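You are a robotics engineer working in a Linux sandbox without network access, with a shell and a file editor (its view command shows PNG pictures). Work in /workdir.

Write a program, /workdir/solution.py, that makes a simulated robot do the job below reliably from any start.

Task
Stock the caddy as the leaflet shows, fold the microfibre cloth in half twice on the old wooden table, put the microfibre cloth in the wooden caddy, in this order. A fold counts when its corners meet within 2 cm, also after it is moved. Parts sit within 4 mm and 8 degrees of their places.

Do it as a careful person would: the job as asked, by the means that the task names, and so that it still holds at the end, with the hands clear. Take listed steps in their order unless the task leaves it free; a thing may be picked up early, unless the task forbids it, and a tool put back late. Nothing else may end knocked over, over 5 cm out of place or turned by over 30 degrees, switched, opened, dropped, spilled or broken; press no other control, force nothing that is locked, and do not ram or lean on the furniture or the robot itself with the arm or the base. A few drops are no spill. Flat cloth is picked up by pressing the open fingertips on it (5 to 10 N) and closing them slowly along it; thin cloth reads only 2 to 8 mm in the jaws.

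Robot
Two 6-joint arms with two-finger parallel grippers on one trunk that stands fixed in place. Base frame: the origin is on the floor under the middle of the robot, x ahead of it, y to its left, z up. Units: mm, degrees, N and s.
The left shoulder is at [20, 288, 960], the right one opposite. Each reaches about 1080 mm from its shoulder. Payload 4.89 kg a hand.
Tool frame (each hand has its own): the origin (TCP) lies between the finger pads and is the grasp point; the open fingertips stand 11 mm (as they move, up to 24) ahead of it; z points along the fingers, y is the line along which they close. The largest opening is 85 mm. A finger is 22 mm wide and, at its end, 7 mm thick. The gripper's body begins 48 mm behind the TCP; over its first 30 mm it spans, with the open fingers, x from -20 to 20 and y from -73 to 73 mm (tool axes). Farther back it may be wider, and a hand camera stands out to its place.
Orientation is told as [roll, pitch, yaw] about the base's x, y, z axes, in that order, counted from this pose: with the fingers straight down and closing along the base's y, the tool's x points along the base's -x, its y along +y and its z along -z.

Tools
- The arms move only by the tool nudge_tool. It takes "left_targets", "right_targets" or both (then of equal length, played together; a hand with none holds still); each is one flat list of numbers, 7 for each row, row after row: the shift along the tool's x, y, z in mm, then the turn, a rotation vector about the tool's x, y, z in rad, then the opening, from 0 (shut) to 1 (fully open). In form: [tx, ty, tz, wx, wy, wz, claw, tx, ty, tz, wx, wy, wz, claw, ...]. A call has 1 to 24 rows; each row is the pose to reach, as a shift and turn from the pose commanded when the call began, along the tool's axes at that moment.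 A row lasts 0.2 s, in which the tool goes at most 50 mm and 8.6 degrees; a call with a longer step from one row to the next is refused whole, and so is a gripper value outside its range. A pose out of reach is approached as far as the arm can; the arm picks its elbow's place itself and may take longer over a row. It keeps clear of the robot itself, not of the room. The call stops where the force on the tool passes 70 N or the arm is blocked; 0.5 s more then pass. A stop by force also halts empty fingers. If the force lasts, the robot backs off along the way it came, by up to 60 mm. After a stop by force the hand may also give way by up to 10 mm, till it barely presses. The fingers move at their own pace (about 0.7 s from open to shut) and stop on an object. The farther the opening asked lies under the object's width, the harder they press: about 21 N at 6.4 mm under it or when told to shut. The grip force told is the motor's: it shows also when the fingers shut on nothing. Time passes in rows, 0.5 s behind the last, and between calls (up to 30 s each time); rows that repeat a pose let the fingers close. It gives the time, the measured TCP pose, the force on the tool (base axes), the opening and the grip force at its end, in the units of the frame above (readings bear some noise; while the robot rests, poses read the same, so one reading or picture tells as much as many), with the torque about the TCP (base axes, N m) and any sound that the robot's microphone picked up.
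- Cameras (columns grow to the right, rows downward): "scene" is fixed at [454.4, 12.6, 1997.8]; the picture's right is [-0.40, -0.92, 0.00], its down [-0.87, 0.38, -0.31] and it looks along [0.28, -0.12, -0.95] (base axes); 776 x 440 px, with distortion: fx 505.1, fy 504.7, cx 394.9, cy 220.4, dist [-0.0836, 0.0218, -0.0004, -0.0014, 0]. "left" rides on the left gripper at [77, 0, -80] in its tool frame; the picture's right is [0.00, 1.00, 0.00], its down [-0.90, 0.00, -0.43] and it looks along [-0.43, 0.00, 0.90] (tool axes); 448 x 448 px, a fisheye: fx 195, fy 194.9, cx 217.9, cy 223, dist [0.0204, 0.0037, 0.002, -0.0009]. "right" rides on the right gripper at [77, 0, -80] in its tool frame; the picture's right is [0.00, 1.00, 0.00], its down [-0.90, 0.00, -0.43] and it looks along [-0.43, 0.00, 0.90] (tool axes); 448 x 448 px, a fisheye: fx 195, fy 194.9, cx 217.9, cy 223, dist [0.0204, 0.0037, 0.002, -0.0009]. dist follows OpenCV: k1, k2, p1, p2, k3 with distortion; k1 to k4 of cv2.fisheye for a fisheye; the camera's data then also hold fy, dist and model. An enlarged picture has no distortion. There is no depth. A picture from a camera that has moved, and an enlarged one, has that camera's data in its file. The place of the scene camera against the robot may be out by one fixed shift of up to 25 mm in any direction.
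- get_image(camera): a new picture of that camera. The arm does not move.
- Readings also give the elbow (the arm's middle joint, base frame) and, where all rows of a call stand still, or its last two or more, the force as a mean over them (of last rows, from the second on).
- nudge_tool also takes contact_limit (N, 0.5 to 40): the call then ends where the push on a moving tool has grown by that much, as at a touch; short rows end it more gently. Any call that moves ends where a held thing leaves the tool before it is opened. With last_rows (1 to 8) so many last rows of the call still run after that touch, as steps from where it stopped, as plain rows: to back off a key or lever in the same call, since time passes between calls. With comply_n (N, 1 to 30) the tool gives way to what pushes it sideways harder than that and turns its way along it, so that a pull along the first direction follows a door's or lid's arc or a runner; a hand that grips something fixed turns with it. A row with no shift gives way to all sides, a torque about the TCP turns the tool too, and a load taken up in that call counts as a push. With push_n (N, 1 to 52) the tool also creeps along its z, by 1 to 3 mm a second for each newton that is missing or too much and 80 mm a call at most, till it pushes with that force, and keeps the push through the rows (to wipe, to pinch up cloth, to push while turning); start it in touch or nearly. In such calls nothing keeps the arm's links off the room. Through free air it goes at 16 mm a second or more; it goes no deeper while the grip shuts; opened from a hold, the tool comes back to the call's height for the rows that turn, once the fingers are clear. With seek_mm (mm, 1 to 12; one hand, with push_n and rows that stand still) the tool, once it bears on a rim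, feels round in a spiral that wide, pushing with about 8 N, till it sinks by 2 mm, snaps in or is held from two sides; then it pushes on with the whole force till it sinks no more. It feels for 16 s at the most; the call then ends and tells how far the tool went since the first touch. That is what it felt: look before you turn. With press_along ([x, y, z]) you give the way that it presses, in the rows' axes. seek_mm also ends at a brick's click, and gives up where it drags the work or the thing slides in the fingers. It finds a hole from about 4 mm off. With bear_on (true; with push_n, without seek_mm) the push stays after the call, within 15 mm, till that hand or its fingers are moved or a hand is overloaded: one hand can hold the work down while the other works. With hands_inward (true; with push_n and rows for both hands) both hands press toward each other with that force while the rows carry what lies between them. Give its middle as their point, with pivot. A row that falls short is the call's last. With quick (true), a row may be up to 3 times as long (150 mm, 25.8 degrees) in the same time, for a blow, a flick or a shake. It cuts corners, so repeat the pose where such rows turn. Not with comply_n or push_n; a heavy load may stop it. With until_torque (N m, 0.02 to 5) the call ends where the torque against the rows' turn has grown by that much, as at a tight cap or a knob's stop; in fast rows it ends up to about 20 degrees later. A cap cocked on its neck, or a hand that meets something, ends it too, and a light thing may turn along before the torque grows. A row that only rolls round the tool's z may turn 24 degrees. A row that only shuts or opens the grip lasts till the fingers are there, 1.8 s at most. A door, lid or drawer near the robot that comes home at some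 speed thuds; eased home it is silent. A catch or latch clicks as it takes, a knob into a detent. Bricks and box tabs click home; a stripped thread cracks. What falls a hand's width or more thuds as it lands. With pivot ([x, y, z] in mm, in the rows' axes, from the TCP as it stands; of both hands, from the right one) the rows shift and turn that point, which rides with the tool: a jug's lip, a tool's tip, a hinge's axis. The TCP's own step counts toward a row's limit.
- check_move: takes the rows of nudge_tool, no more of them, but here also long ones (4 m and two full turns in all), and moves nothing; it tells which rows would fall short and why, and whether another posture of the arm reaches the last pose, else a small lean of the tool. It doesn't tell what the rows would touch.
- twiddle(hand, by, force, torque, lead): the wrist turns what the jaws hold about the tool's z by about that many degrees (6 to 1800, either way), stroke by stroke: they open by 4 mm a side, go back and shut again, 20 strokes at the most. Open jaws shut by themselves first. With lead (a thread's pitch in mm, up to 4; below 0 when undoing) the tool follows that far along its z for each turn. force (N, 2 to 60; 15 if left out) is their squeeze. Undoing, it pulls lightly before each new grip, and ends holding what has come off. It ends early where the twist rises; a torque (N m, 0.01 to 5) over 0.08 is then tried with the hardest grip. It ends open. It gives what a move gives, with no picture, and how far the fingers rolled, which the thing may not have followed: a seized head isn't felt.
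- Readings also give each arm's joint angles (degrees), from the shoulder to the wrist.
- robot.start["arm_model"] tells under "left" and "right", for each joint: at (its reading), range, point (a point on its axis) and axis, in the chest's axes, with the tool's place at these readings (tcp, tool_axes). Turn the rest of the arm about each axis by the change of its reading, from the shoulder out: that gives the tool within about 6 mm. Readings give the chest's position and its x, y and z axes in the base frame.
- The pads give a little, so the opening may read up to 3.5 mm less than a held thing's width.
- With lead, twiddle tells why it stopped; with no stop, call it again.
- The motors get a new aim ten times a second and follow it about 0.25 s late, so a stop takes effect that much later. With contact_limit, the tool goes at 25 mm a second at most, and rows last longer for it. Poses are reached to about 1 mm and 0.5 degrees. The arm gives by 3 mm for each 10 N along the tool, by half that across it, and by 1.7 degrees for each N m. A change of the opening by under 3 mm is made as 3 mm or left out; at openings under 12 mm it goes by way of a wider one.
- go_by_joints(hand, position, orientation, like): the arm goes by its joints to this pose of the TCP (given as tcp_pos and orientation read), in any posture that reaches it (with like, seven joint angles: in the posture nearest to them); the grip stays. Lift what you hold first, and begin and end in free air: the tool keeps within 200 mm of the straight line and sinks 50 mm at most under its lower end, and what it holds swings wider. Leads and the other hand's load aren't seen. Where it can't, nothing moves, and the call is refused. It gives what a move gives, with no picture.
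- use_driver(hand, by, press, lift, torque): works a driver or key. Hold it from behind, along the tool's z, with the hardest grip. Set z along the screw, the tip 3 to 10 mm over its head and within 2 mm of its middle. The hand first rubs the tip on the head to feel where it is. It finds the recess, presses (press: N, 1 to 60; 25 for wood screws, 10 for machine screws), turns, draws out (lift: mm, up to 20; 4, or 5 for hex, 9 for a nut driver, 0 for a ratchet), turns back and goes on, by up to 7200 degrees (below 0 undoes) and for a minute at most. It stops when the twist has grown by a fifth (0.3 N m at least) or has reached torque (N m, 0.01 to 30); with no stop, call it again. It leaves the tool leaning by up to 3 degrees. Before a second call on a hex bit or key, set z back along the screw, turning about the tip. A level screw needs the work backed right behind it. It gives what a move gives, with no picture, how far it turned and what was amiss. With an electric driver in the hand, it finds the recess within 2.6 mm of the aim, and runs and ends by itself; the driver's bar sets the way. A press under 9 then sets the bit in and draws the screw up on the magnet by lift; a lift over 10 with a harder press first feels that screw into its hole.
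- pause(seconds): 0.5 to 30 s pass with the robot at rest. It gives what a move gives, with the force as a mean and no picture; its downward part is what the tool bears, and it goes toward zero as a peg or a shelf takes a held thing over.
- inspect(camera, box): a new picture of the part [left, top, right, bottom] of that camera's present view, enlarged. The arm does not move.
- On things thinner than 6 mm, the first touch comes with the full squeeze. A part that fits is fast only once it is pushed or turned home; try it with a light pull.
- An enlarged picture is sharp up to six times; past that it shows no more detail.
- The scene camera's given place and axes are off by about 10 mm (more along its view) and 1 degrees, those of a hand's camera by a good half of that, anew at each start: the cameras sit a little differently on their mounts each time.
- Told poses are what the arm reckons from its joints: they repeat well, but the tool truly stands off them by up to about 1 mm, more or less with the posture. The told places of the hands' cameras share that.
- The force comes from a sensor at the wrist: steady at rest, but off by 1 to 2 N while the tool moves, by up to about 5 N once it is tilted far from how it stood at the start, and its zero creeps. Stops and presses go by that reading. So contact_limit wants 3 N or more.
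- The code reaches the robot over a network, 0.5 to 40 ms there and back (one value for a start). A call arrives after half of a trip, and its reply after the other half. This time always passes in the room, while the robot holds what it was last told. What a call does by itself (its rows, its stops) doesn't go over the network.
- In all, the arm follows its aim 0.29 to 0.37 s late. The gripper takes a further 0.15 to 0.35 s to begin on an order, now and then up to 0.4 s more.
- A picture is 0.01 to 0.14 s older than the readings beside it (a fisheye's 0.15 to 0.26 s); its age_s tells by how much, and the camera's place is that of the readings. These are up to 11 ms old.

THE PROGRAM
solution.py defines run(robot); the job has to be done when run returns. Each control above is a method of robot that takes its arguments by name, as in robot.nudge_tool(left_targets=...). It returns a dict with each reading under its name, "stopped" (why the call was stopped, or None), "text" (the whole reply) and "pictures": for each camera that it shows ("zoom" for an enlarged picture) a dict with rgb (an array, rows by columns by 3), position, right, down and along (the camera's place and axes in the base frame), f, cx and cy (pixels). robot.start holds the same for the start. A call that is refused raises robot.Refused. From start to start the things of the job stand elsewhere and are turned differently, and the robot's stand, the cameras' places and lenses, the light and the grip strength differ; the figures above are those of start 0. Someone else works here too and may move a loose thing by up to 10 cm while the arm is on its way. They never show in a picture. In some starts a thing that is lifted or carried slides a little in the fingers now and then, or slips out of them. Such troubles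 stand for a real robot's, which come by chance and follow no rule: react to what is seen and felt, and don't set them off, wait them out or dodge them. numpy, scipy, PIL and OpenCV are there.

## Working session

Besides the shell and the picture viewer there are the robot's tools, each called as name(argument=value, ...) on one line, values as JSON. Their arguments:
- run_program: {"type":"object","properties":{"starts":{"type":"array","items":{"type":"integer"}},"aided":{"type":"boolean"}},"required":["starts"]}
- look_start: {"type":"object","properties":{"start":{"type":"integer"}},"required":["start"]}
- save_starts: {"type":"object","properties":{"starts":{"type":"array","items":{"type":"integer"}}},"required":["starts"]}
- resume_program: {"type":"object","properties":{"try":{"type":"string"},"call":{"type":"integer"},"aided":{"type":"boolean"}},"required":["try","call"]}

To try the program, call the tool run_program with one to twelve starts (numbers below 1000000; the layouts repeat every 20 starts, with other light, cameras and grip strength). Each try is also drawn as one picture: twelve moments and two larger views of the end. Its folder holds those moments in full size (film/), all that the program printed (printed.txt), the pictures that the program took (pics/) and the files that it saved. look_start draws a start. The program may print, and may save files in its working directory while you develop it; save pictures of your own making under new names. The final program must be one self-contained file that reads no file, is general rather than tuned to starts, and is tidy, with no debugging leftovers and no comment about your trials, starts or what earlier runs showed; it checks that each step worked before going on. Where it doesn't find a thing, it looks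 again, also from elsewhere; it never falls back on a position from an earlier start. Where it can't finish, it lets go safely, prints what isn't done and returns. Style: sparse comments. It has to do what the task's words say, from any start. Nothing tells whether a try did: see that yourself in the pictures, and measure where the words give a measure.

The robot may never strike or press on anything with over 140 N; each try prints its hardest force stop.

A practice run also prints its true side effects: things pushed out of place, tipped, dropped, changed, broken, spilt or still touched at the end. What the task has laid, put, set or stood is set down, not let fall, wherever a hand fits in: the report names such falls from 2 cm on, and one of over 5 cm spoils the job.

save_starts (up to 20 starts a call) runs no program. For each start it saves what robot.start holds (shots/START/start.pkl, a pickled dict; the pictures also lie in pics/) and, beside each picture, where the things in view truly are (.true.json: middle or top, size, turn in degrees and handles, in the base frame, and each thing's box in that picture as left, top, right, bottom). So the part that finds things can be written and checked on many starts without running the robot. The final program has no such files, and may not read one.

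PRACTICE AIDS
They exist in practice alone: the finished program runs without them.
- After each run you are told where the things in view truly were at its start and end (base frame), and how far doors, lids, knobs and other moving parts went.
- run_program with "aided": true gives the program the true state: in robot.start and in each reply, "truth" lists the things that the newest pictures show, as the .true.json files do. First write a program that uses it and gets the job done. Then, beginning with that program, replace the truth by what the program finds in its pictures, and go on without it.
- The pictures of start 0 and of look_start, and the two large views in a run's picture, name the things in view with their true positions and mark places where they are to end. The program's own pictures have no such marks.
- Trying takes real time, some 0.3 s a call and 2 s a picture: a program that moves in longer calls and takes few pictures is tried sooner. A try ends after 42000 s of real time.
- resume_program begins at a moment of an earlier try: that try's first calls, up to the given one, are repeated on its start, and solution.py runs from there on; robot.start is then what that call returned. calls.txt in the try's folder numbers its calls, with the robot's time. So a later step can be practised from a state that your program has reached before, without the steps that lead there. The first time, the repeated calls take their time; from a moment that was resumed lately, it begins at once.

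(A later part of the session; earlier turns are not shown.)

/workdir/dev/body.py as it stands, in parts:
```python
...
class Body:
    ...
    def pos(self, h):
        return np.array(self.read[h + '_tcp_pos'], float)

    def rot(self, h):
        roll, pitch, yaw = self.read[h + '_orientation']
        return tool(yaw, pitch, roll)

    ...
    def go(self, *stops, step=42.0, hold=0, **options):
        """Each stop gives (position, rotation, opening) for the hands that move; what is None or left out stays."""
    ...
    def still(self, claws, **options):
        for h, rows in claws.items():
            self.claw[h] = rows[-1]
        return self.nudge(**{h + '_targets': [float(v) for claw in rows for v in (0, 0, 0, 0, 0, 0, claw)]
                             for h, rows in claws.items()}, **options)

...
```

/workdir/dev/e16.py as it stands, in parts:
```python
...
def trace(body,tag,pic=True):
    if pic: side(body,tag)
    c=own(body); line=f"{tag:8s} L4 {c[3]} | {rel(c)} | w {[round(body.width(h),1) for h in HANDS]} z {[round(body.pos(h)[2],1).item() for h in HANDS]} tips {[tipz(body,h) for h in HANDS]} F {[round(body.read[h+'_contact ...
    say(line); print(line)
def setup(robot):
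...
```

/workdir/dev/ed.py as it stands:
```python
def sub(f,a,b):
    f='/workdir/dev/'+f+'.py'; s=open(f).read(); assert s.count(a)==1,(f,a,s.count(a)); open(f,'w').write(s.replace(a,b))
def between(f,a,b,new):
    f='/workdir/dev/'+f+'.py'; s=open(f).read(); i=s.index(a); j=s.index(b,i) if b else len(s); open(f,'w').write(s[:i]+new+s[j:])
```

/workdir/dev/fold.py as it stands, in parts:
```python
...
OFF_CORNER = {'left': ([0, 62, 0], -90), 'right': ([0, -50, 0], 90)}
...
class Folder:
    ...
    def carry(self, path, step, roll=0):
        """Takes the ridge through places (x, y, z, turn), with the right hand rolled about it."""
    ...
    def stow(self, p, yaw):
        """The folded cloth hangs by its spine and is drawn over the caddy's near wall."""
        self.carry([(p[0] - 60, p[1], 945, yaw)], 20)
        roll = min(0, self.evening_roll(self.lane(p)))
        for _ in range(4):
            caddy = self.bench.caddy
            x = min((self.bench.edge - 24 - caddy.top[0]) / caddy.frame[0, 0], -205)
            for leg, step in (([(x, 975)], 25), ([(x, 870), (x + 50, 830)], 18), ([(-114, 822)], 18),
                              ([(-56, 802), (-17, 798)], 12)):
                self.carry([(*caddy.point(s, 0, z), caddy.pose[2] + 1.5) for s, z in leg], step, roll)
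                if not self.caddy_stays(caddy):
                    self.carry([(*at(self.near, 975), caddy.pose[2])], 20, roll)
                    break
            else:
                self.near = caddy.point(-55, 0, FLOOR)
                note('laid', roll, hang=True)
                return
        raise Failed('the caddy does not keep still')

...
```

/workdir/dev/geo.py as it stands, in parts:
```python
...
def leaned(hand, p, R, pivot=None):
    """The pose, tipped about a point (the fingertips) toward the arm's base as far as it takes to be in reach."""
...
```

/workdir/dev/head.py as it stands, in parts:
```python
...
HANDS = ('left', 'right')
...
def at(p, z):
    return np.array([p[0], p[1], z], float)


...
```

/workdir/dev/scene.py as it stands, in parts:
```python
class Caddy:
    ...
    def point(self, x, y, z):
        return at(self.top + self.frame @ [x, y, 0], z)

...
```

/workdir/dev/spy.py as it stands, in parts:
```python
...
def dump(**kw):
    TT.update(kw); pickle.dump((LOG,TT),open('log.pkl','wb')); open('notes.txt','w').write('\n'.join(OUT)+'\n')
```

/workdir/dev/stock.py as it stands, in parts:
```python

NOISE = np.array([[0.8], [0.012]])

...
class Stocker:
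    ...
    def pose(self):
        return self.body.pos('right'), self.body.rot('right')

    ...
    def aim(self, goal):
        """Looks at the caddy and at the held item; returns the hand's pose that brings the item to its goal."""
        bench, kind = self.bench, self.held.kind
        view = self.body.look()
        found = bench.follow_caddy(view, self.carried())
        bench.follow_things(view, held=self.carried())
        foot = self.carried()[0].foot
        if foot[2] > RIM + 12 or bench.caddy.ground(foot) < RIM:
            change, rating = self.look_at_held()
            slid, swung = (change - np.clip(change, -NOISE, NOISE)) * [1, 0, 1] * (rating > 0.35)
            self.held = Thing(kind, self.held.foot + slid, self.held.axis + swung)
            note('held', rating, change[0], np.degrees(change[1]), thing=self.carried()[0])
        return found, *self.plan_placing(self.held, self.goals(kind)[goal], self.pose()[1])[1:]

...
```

View /workdir/pics/m.png

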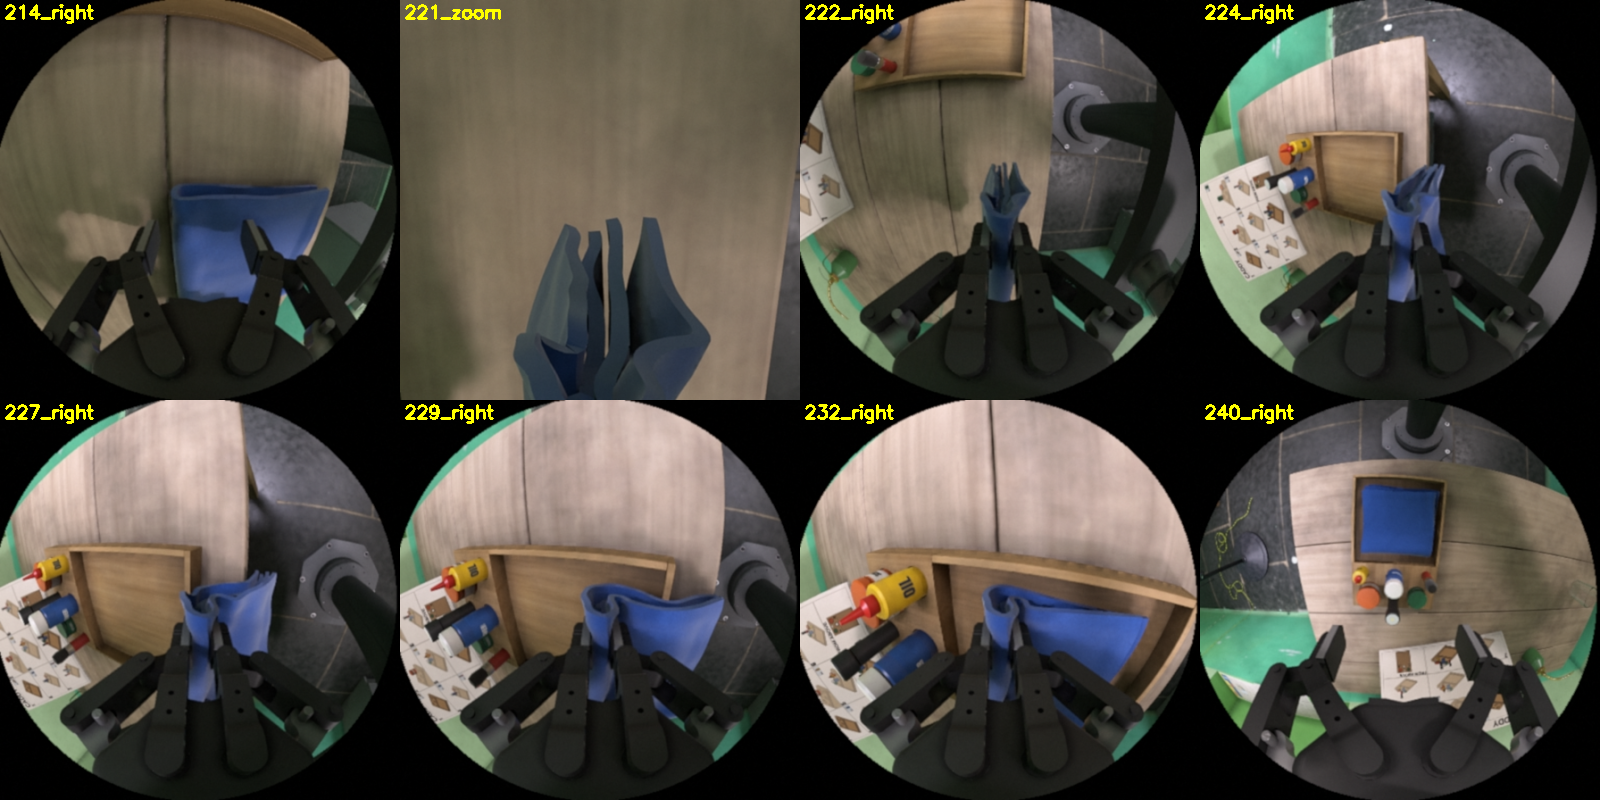

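```bash
cd /workdir && cat dev/e16.py dev/e19.py dev/mk.sh; grep -n survey runs/048_start390/notes.txt runs/048_start392/notes.txt; cat dev/head.py | sed -n '1,97p'; sed -n 1,40p dev/scene.py
```

```text
# resumed at the picture before the stow pinch
def own(body):
    for cam in ('right','left','scene'):
        t=[t for t in body.robot.r.get_image(camera=cam)['truth'] if 'cloth' in t['name']]
        if t: return np.array(t[0]['own_corners'])[[2,3,0,1]]
def rel(c): return ' '.join('%d,%d,%d'%tuple(q) for q in (c-c[3])[:3])
def side(body,tag,box=(150,175,300,325)):
    TAG[0]=tag; body.robot.inspect(camera='right',box=[float(v) for v in box]); TAG[0]=''
def tipz(body,h):
    w,R=body.width(h),body.rot(h); z=(body.pos(h)+tips(w)*R[:,2])[2]-TABLE; d=abs(R[2,1])*w/2
    return '%.1f/%.1f'%(z+d,z-d)
def trace(body,tag,pic=True):
    if pic: side(body,tag)
    c=own(body); line=f"{tag:8s} L4 {c[3]} | {rel(c)} | w {[round(body.width(h),1) for h in HANDS]} z {[round(body.pos(h)[2],1).item() for h in HANDS]} tips {[tipz(body,h) for h in HANDS]} F {[round(body.read[h+'_contact_force'][2],1) for h in HANDS]}"
    say(line); print(line)
def setup(robot):
    r=robot.pause(seconds=0.5); im=robot.get_image(camera='right')
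    robot=Spy(robot); robot.start=dict(r,pictures=im['pictures']); robot.last=r
    T={(t['name'],'top' in t):t for cam in ('scene','left','right') for t in robot.r.get_image(camera=cam)['truth']}
    bench=Bench(Body(robot)); c=T['wooden caddy',False]
    bench.caddy=Caddy([*c['centre'][:2],c['yaw']+90,RIM]); bench.edge=T['old wooden table',True]['top'][0]-401
    f=Folder(bench); f.grips=ABREAST; f.caddy_stays=lambda caddy:True
    body=bench.body
    _,q,yaw=min(ORIG,key=lambda o:np.linalg.norm(body.pos('right')-o[0]))
    p=at(q,790)+turn(yaw)@[0,60,0]; back=turn(yaw)@turn(12,[0,1,0])@UP
    return f,body,at(p-tips(51)*back+turn(yaw)@[22,0,0],TABLE),yaw
ORIG=[([626.67,178.16,1086.46],[622.58,125.94],2.08),([664.55,166.71,1087.81],[664.49,122.],.6),([698.52,152.84,1090.27],[717.91,123.2],.27),
      ([628.32,179.31,1086.52],[625.04,123.7],1.27),([700.21,151.78,1089.59],[721.06,121.3],.08)]
def approach(f,poses,op):
    body=f.body
    body.go({h:(*leaned(h,at(q,980)+OUTWARD[h]*.6,R),op) for h,(q,R) in poses.items()},
            {h:leaned(h,at(q,880),R) for h,(q,R) in poses.items()},{h:(q+30*UP,R) for h,(q,R) in poses.items()},step=48)
    body.go(poses,hold=1,contact_limit=15); trace(body,'placed',False)
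def traced_stow(f,p,yaw,pics=True):
    body=f.body; caddy=f.bench.caddy
    f.carry([(p[0]-60,p[1],945,yaw),(p[0]-110,p[1]-20,975,yaw)],20); trace(body,'lifted',pics)
    x=min((f.bench.edge-24-caddy.top[0])/caddy.frame[0,0],-205)
    for leg,step in (([(x,975)],25),([(x,870),(x+50,830)],18),([(-114,822)],18),([(-54,802),(-12,798)],12)):
        f.carry([(*caddy.point(s,0,z),caddy.pose[2]+1.5) for s,z in leg],step); trace(body,'at %d'%leg[-1][0],pics)
    body.still({h:[max(claw,body.claw[h]) for claw in (0.1,0.2,0.3,0.4,0.4,0.4)] for h in HANDS}); trace(body,'opened',pics)
    body.go({h:leaned(h,at(body.pos(h),920),body.rot(h)) for h in HANDS},step=25); trace(body,'end',False)
def run(robot):
    try:
        f,body,p,yaw=setup(robot)
        p,yaw=variant(f,body,p,yaw); trace(body,'post')
        f.carry([(p[0]-60,p[1],945,yaw)],20); trace(body,'lifted')
    except Exception: print(traceback.format_exc()[-600:])
    dump()
def run(robot):
    try:
        f,body,_,_=setup(robot); f.grips=OFF_CORNER; body.claw={h:0 for h in HANDS}
        a,b=body.pos('left'),body.pos('right'); p=b+(a-b)*50/112; yaw=heading(a-b)-90
        trace(body,'pinched'); traced_stow(f,p,yaw)
    except Exception: print(traceback.format_exc()[-600:])
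    dump()
#!/bin/bash
cd /workdir/dev; for f in "$@"; do cat $f.py; done > ../solution.py; cd ..; python -m pyflakes solution.py 2>/dev/null | head; python -c "import solution"
runs/048_start390/notes.txt:1: 14    26 survey [ -2.7   2.8 -12.1  -2.2  -4.    0.4] [ 647.7 -142.2   -3.8  779.3] 0.85 0.64 0.71
runs/048_start392/notes.txt:1: 14    26 survey [-0.4  1.2 11.1  3.6 -3.3  1.7] [ 648.  -146.1   -0.   779.9] 0.84 0.63 0.80
"""Stock the caddy as its leaflet shows, fold the cloth in half twice and lay it in the caddy."""
from collections import namedtuple
from contextlib import suppress
from functools import partial

import cv2
import numpy as np
from scipy.ndimage import gaussian_filter1d, maximum_filter
from scipy.optimize import least_squares
from scipy.sparse import coo_matrix
from scipy.sparse.csgraph import dijkstra
from scipy.spatial.distance import cdist
from scipy.spatial.transform import Rotation as Rot

HANDS = ('left', 'right')
BASES = {'left': np.array([60.0, 420.0, 960.0]), 'right': np.array([60.0, -420.0, 960.0])}
OUTWARD = {'left': np.array([0.0, 130.0, 0.0]), 'right': np.array([0.0, -130.0, 0.0])}
UP = np.array([0.0, 0.0, 1.0])
TABLE = 750.0
RIM, FLOOR = TABLE + 30, TABLE + 6
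LIFT = 20.0
ABOVE_ALL = TABLE + 140

# In the leaflet's order. hole: x, y, radius in the caddy's frame (x toward the holes).
# parts: stacked cylinders (from, to, radius, colour). hold: height and width where it is gripped.
Kind = namedtuple('Kind', 'name hole hold parts')
KINDS = [
    Kind('screw jar', (120, -58, 28), (44, 56),
         ((1.5, 27.5, 27, 'orange'), (27.5, 49, 27.2, 'any'), (49, 52, 26, 'orange'), (52, 59, 28, 'orange'),
          (59, 61, 26.5, 'orange'))),
    Kind('grease tub', (122, 58, 24), (40, 48),
         ((1.5, 44, 23, 'green'), (44, 50, 24, 'green'), (50, 52, 22.5, 'green'))),
    Kind('cleaner can', (76, 0, 20), (76, 38),
         ((1.5, 87, 19, 'blue'), (87, 90, 17, 'blue'), (90, 109, 18, 'white'), (109, 112, 15.6, 'white'))),
    Kind('oil bottle', (69, -76, 16), (52, 30),
         ((1.5, 68, 15, 'yellow'), (68, 79.5, 7.7, 'red'), (79.5, 90, 3.6, 'red'), (90, 102, 1.8, 'red'))),
    Kind('torch', (138, 1, 14), (99, 31),
         ((1.5, 94, 13, 'black'), (94, 116, 15.5, 'black'), (116, 117.5, 13, 'white'))),
    Kind('brush', (69, 76, 12), (51, 22),
         ((1.5, 61, 11, 'red'), (61, 75.5, 10.3, 'any'), (75.5, 87, 10.5, 'grey'), (87, 96, 11.5, 'grey'),
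          (96, 107, 8.7, 'grey'))),
]
# Hue rises from the first figure to the second and falls from the third to the fourth; then saturation's rise.
HUES = {'red': (-20, -8, 12, 17, (0.3, 0.5)), 'orange': (8, 13, 23, 28, (0.2, 0.45)),
        'yellow': (34, 39, 54, 64, (0.52, 0.66)), 'green': (70, 100, 165, 185, (0.08, 0.2)),
        'blue': (192, 206, 235, 255, (0.14, 0.3))}


class Failed(Exception):
    """The job can't go on."""


class Retry(Exception):
    """This attempt at a step came to nothing."""


def unit(v):
    v = np.asarray(v, float)
    return v / np.maximum(np.linalg.norm(v, axis=-1, keepdims=True), 1e-9)


def at(p, z):
    return np.array([p[0], p[1], z], float)


def apart(P, q):
    """Level distance."""
    return np.linalg.norm(np.asarray(P)[..., :2] - np.asarray(q)[..., :2], axis=-1)


def turn(deg, axis=UP):
    return Rot.from_rotvec(unit(axis) * np.radians(deg)).as_matrix()


def tool(yaw=0.0, pitch=0.0, roll=0.0):
    return Rot.from_euler('xyz', [roll, pitch, yaw], degrees=True).as_matrix() @ np.diag([-1.0, 1.0, -1.0])


def rotvec(R):
    return Rot.from_matrix(R).as_rotvec()


def heading(v):
    return float(np.degrees(np.arctan2(v[1], v[0])))


def ramp(x, a, b):
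    return np.clip((x - a) / (b - a), 0, 1)


def grid(*axes):
    return np.stack(np.meshgrid(*axes, indexing='ij'), -1).astype(float)


def ring(n):
    a = np.linspace(0, 2 * np.pi, n, endpoint=False)
    return np.c_[np.cos(a), np.sin(a), np.zeros(n)]


class Caddy:
    def __init__(self, pose):
        self.pose = np.array(pose, float)
        self.top, self.frame = caddy_frame(self.pose)

    def point(self, x, y, z):
        return at(self.top + self.frame @ [x, y, 0], z)

    def seated(self, kind):
        return Thing(kind, self.point(*kind.hole[:2], FLOOR))

    def ground(self, P):
        """The height of the wood under the points, with the holes taken as closed."""
        x, y = np.moveaxis((P - self.top) @ self.frame, -1, 0)[:2]
        within = (x > -154) & (x < 45) & (np.abs(y) < 97)
        return np.where(within, FLOOR, np.where((np.abs(x) < 160) & (np.abs(y) < 103), RIM, TABLE))

    def blocks(self, eye, P, grow=0.0):
        hit = np.zeros(P.shape[:-1], bool)
        for z in (RIM - 1, RIM - 9, RIM - 17):
            t = (eye[2] - z) / np.maximum(eye[2] - P[..., 2:], 1)
            hit |= (P[..., 2] < z - grow) & (self.ground(eye + t * (P - eye)) > z)
        return hit

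    def cloud(self):
        P = caddy_edges(())[0]
        P = np.vstack([P, P - 13 * UP, grid(np.arange(50, 160, 9), np.arange(-99, 100, 9), [0]).reshape(-1, 3)])
        return at(self.top, RIM) + P @ self.frame.T


def page(across, up):
    """Points of the leaflet's front page, from the middle of its footprint."""
    across, up = np.broadcast_arrays(np.asarray(across, float), np.asarray(up, float))
    return np.stack([96 * up - 88, 210 * across, 265 * up], -1).reshape(-1, 3)


def find_leaflet(views, near):
    """The middle and the turn of the leaflet that stands behind the caddy, and a rating."""
```

```bash
cd /workdir && cat > dev/e22.py <<'E'
PATHS={'A':lambda x:(([(x,975)],25),([(x,870),(x+50,830)],18),([(-114,822)],18),([(-56,802),(-17,798)],12)),
       'B':lambda x:(([(-200,975)],25),([(-200,908),(-150,885)],18),([(-105,845)],18),([(-56,808),(-17,798)],12)),
       'C':lambda x:(([(-150,975)],25),([(-150,925),(-135,895)],12),([(-90,842)],12),([(-50,808),(-17,798)],12))}
def run(robot):
    try:
        st=robot.start; pk=list(st.get('pictures') or {}); ck=st.get('clock')
        print(ck,pk)
        v,roll=('C',-22) if pk==['zoom'] else ('A',-22) if pk==['right'] else ('B',-22) if not pk else ('A',0)
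        print('variant',v,roll)
        f,body,_,_=setup(robot); f.grips=OFF_CORNER; body.claw={h:0 for h in HANDS}
        trace(body,'hang',False); caddy=f.bench.caddy
        x=min((f.bench.edge-24-caddy.top[0])/caddy.frame[0,0],-205)
        for leg,step in PATHS[v](x):
            f.carry([(*caddy.point(s,0,z),caddy.pose[2]+1.5) for s,z in leg],step,roll); trace(body,'at %d'%leg[-1][0],False)
        body.still({h:[max(claw,body.claw[h]) for claw in (0.1,0.2,0.3,0.4,0.4,0.4)] for h in HANDS})
        body.go({h:leaned(h,at(body.pos(h),920),body.rot(h)) for h in HANDS},step=25); trace(body,'end',False)
    except Exception: print(traceback.format_exc()[-600:])
    dump()
E
python - <<'E'
exec(open('/workdir/dev/ed.py').read())
sub('stock',"NOISE = np.array([[0.8], [0.012]])","NOISE = np.array([[0.8, 2, 0.8], [0.012, 0.035, 0.012]])")
sub('stock',"(change - np.clip(change, -NOISE, NOISE)) * [1, 0, 1] * (rating > 0.35)","(change - np.clip(change, -NOISE, NOISE)) * (rating > 0.35)")
E
dev/mk.sh head geo see items scene body bench stock fold spy e16 e22
```

```text
(no output)
```

resume_program(try="048_start390", call=186, aided=true)

```text
start 390: the program ran to its end; ended at 420 s after 19 calls; force stops 0; side effects: none; picture: runs/049_start390/film.png
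truly, at the start (base frame, mm): wooden caddy middle [647.0, -142.0, 765.0], turned -94.0 degrees; orange screw jar middle [500.0, -357.0, 780.0], turned 4.0 degrees; green grease tub middle [593.0, -309.0, 776.0], turned -87.0 degrees; blue cleaner can middle [942.0, -284.0, 806.0], turned -117.0 degrees; yellow oil bottle middle [750.0, -327.0, 801.0], turned -107.0 degrees; small black torch middle [821.0, -343.0, 809.0], turned 50.0 degrees; red round brush middle [695.0, -335.0, 803.0], turned -109.0 degrees; microfibre cloth middle [701.0, 159.0, 753.0], its own corners [[510.0, 300.0, 754.0], [561.0, -20.0, 753.0], [880.0, 24.0, 754.0], [831.0, 343.0, 753.0]], 100% lying open; old wooden table top [840.0, 200.0, 750.0], turned -90.0 degrees; wooden caddy top [593.0, -138.0, 756.0], turned -94.0 degrees
truly, at the end (base frame, mm): wooden caddy middle [647.0, -142.0, 765.0], turned -94.0 degrees; orange screw jar middle [764.0, -207.0, 786.0], turned 3.0 degrees; green grease tub middle [773.0, -92.0, 782.0], turned -87.0 degrees; blue cleaner can middle [723.0, -146.0, 812.0], turned -125.0 degrees; yellow oil bottle middle [711.0, -222.0, 807.0], turned -70.0 degrees; small black torch middle [784.0, -150.0, 815.0], turned 50.0 degrees; red round brush middle [722.0, -70.0, 809.0], turned 175.0 degrees; microfibre cloth middle [595.0, -134.0, 768.0], its own corners [[506.0, -211.0, 767.0], [519.0, -215.0, 777.0], [517.0, -208.0, 759.0], [513.0, -205.0, 764.0]], 27% lying open; old wooden table top [840.0, 200.0, 750.0], turned -90.0 degrees; wooden caddy top [593.0, -138.0, 756.0], turned -94.0 degrees; leaflet middle [1043.0, 25.0, 883.0], turned -81.0 degrees
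truly, parts that move: vice jaw slides from 0 (shut) to 80 (open) mm: 0 at the start, 0 to 0 on the way, 0 at the end; vice screw bar turns from 0 (shut) to 200 (open) degrees: 0 at the start, 0 to 0 on the way, 0 at the end
402.0 []
variant B -22
hang     L4 [519.  97. 853.] | 31,7,-21 20,9,-19 12,5,-20 | w [12.8, 12.0] z [974.9, 975.4] tips ['200.9/200.9', '201.4/201.4'] F [-0.5, -0.5]
at -200  L4 [ 428. -203.  848.] | 23,7,-19 17,8,-16 11,5,-19 | w [12.8, 12.0] z [972.6, 971.6] tips ['198.6/198.6', '201.5/197.1'] F [-0.4, -0.2]
at -150  L4 [ 450. -206.  769.] | 30,8,-16 24,11,-15 19,7,-16 | w [12.4, 12.0] z [885.3, 883.4] tips ['111.3/111.3', '113.4/108.9'] F [0.2, 0.8]
at -105  L4 [ 450. -210.  779.] | 29,9,-26 10,11,-20 3,6,-21 | w [12.4, 12.0] z [845.2, 843.7] tips ['71.2/71.2', '73.7/69.2'] F [0.1, 1.3]
at -17   L4 [ 527. -217.  777.] | 0,7,-18 -4,10,-13 -11,4,-9 | w [12.4, 12.0] z [798.7, 797.0] tips ['24.7/24.7', '27.0/22.5'] F [0.3, 2.9]
end      L4 [ 519. -215.  777.] | -2,7,-18 -6,10,-13 -13,4,-10 | w [34.0, 34.4] z [918.0, 917.7] tips ['145.2/145.1', '153.1/140.1'] F [-0.6, 0.5]
```

resume_program(try="048_start390", call=187, aided=true)

```text
start 390: the program ran to its end; ended at 421 s after 19 calls; force stops 0; side effects: none; picture: runs/050_start390/film.png
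truly, at the start (base frame, mm): wooden caddy middle [647.0, -142.0, 765.0], turned -94.0 degrees; orange screw jar middle [500.0, -357.0, 780.0], turned 4.0 degrees; green grease tub middle [593.0, -309.0, 776.0], turned -87.0 degrees; blue cleaner can middle [942.0, -284.0, 806.0], turned -117.0 degrees; yellow oil bottle middle [750.0, -327.0, 801.0], turned -107.0 degrees; small black torch middle [821.0, -343.0, 809.0], turned 50.0 degrees; red round brush middle [695.0, -335.0, 803.0], turned -109.0 degrees; microfibre cloth middle [701.0, 159.0, 753.0], its own corners [[510.0, 300.0, 754.0], [561.0, -20.0, 753.0], [880.0, 24.0, 754.0], [831.0, 343.0, 753.0]], 100% lying open; old wooden table top [840.0, 200.0, 750.0], turned -90.0 degrees; wooden caddy top [593.0, -138.0, 756.0], turned -94.0 degrees
truly, at the end (base frame, mm): wooden caddy middle [647.0, -142.0, 765.0], turned -94.0 degrees; orange screw jar middle [764.0, -207.0, 786.0], turned 3.0 degrees; green grease tub middle [773.0, -92.0, 782.0], turned -87.0 degrees; blue cleaner can middle [723.0, -146.0, 812.0], turned -125.0 degrees; yellow oil bottle middle [711.0, -222.0, 807.0], turned -70.0 degrees; small black torch middle [784.0, -150.0, 815.0], turned 50.0 degrees; red round brush middle [722.0, -70.0, 809.0], turned 175.0 degrees; microfibre cloth middle [596.0, -134.0, 768.0], its own corners [[506.0, -211.0, 767.0], [519.0, -215.0, 777.0], [518.0, -208.0, 759.0], [514.0, -205.0, 764.0]], 27% lying open; old wooden table top [840.0, 200.0, 750.0], turned -90.0 degrees; wooden caddy top [593.0, -138.0, 756.0], turned -94.0 degrees; leaflet middle [1043.0, 25.0, 883.0], turned -81.0 degrees
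403.0 []
variant B -22
hang     L4 [518.  97. 853.] | 30,7,-21 19,9,-19 11,5,-20 | w [12.8, 12.0] z [974.9, 975.4] tips ['200.9/200.9', '201.4/201.4'] F [-0.3, -0.6]
at -200  L4 [ 428. -203.  848.] | 24,7,-19 18,7,-16 12,5,-19 | w [12.8, 12.0] z [972.8, 971.6] tips ['198.8/198.8', '201.5/197.1'] F [-0.2, 0.9]
at -150  L4 [ 451. -206.  768.] | 29,7,-15 22,10,-14 18,7,-15 | w [12.4, 12.0] z [884.8, 883.9] tips ['110.8/110.8', '113.9/109.4'] F [-0.1, 0.4]
at -105  L4 [ 449. -209.  778.] | 31,8,-25 11,11,-19 4,6,-22 | w [12.4, 12.0] z [845.3, 843.4] tips ['71.3/71.3', '73.4/68.9'] F [-0.2, 1.2]
at -17   L4 [ 527. -218.  777.] | 1,8,-18 -3,10,-13 -11,5,-9 | w [12.4, 12.0] z [799.0, 797.4] tips ['25.0/25.0', '27.4/22.9'] F [0.3, 2.0]
end      L4 [ 519. -215.  777.] | -1,7,-18 -5,10,-13 -13,4,-10 | w [34.0, 34.4] z [917.4, 917.6] tips ['144.7/144.5', '153.1/140.0'] F [-0.7, 0.3]
```

resume_program(try="048_start390", call=188, aided=true)

```text
start 390: the program ran to its end; ended at 420 s after 19 calls; force stops 0; side effects: none; picture: runs/051_start390/film.png
truly, at the start (base frame, mm): wooden caddy middle [647.0, -142.0, 765.0], turned -94.0 degrees; orange screw jar middle [500.0, -357.0, 780.0], turned 4.0 degrees; green grease tub middle [593.0, -309.0, 776.0], turned -87.0 degrees; blue cleaner can middle [942.0, -284.0, 806.0], turned -117.0 degrees; yellow oil bottle middle [750.0, -327.0, 801.0], turned -107.0 degrees; small black torch middle [821.0, -343.0, 809.0], turned 50.0 degrees; red round brush middle [695.0, -335.0, 803.0], turned -109.0 degrees; microfibre cloth middle [701.0, 159.0, 753.0], its own corners [[510.0, 300.0, 754.0], [561.0, -20.0, 753.0], [880.0, 24.0, 754.0], [831.0, 343.0, 753.0]], 100% lying open; old wooden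 table top [840.0, 200.0, 750.0], turned -90.0 degrees; wooden caddy top [593.0, -138.0, 756.0], turned -94.0 degrees
truly, at the end (base frame, mm): wooden caddy middle [647.0, -142.0, 765.0], turned -94.0 degrees; orange screw jar middle [764.0, -207.0, 786.0], turned 3.0 degrees; green grease tub middle [773.0, -92.0, 782.0], turned -87.0 degrees; blue cleaner can middle [723.0, -146.0, 812.0], turned -125.0 degrees; yellow oil bottle middle [711.0, -222.0, 807.0], turned -70.0 degrees; small black torch middle [784.0, -150.0, 815.0], turned 50.0 degrees; red round brush middle [722.0, -70.0, 809.0], turned 175.0 degrees; microfibre cloth middle [611.0, -134.0, 768.0], its own corners [[508.0, -206.0, 759.0], [517.0, -212.0, 769.0], [541.0, -197.0, 759.0], [528.0, -190.0, 759.0]], 29% lying open; old wooden table top [840.0, 200.0, 750.0], turned -90.0 degrees; wooden caddy top [593.0, -138.0, 756.0], turned -94.0 degrees; leaflet middle [1043.0, 25.0, 883.0], turned -81.0 degrees
403.1 ['zoom']
variant C -22
hang     L4 [517.  97. 853.] | 32,7,-21 19,9,-19 11,5,-20 | w [12.8, 12.0] z [974.7, 975.6] tips ['200.7/200.7', '201.6/201.6'] F [-0.5, -0.7]
at -150  L4 [ 478. -206.  847.] | 25,8,-18 17,8,-15 12,6,-18 | w [12.4, 12.0] z [974.2, 971.9] tips ['200.2/200.2', '201.8/197.4'] F [-0.6, 0.7]
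at -135  L4 [ 458. -205.  781.] | 57,5,-22 45,9,-22 29,5,5 | w [12.4, 12.0] z [893.9, 893.2] tips ['119.9/119.9', '123.2/118.7'] F [0.2, 0.9]
at -90   L4 [ 465. -213.  785.] | 50,15,-26 36,21,-24 7,6,-27 | w [12.4, 12.0] z [842.4, 840.0] tips ['68.4/68.4', '70.0/65.5'] F [0.3, 1.5]
at -17   L4 [ 527. -217.  768.] | 23,16,-9 10,22,-9 -10,5,-9 | w [12.8, 12.0] z [799.8, 797.6] tips ['25.8/25.8', '27.6/23.1'] F [3.4, 3.5]
end      L4 [ 517. -212.  769.] | 24,15,-10 11,22,-10 -9,6,-10 | w [34.0, 34.4] z [916.1, 917.1] tips ['143.3/143.2', '152.5/139.5'] F [-0.9, 0.7]
```

```bash
cd /workdir && cp dev/fold.py bak/fold_048.py && python - <<'E'
exec(open('/workdir/dev/ed.py').read())
sub('fold',"""            x = min((self.bench.edge - 24 - caddy.top[0]) / caddy.frame[0, 0], -205)
            for leg, step in (([(x, 975)], 25), ([(x, 870), (x + 50, 830)], 18), ([(-114, 822)], 18),
                              ([(-56, 802), (-17, 798)], 12)):
""","""            for leg, step in (([(-200, 975)], 25), ([(-200, 908), (-150, 885)], 18), ([(-105, 845)], 18),
                              ([(-56, 808), (-17, 798)], 12)):
""")
E
cat dev/opt.py dev/e12.py; dev/mk.sh head geo see items scene body bench stock fold main spy opt e12
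```

```text
STOCK=True
TUNE={}
_run=run; _B=Bench
class Bench(_B):
    def __init__(s,b): super().__init__(b); BENCH.append(s)
BENCH=[]
if not STOCK: Stocker.stock=lambda s,k:None; Stocker.check=lambda s:None
def run(robot):
    t0=time.process_time()
    try: _run(Spy(robot)); print(corners())
    except Exception: say(traceback.format_exc()); print(traceback.format_exc()[-300:])
    say('cpu',time.process_time()-t0)
    dump(fix=BENCH[0].body.fix,pose=BENCH[0].caddy.pose,tune=TUNE)
```

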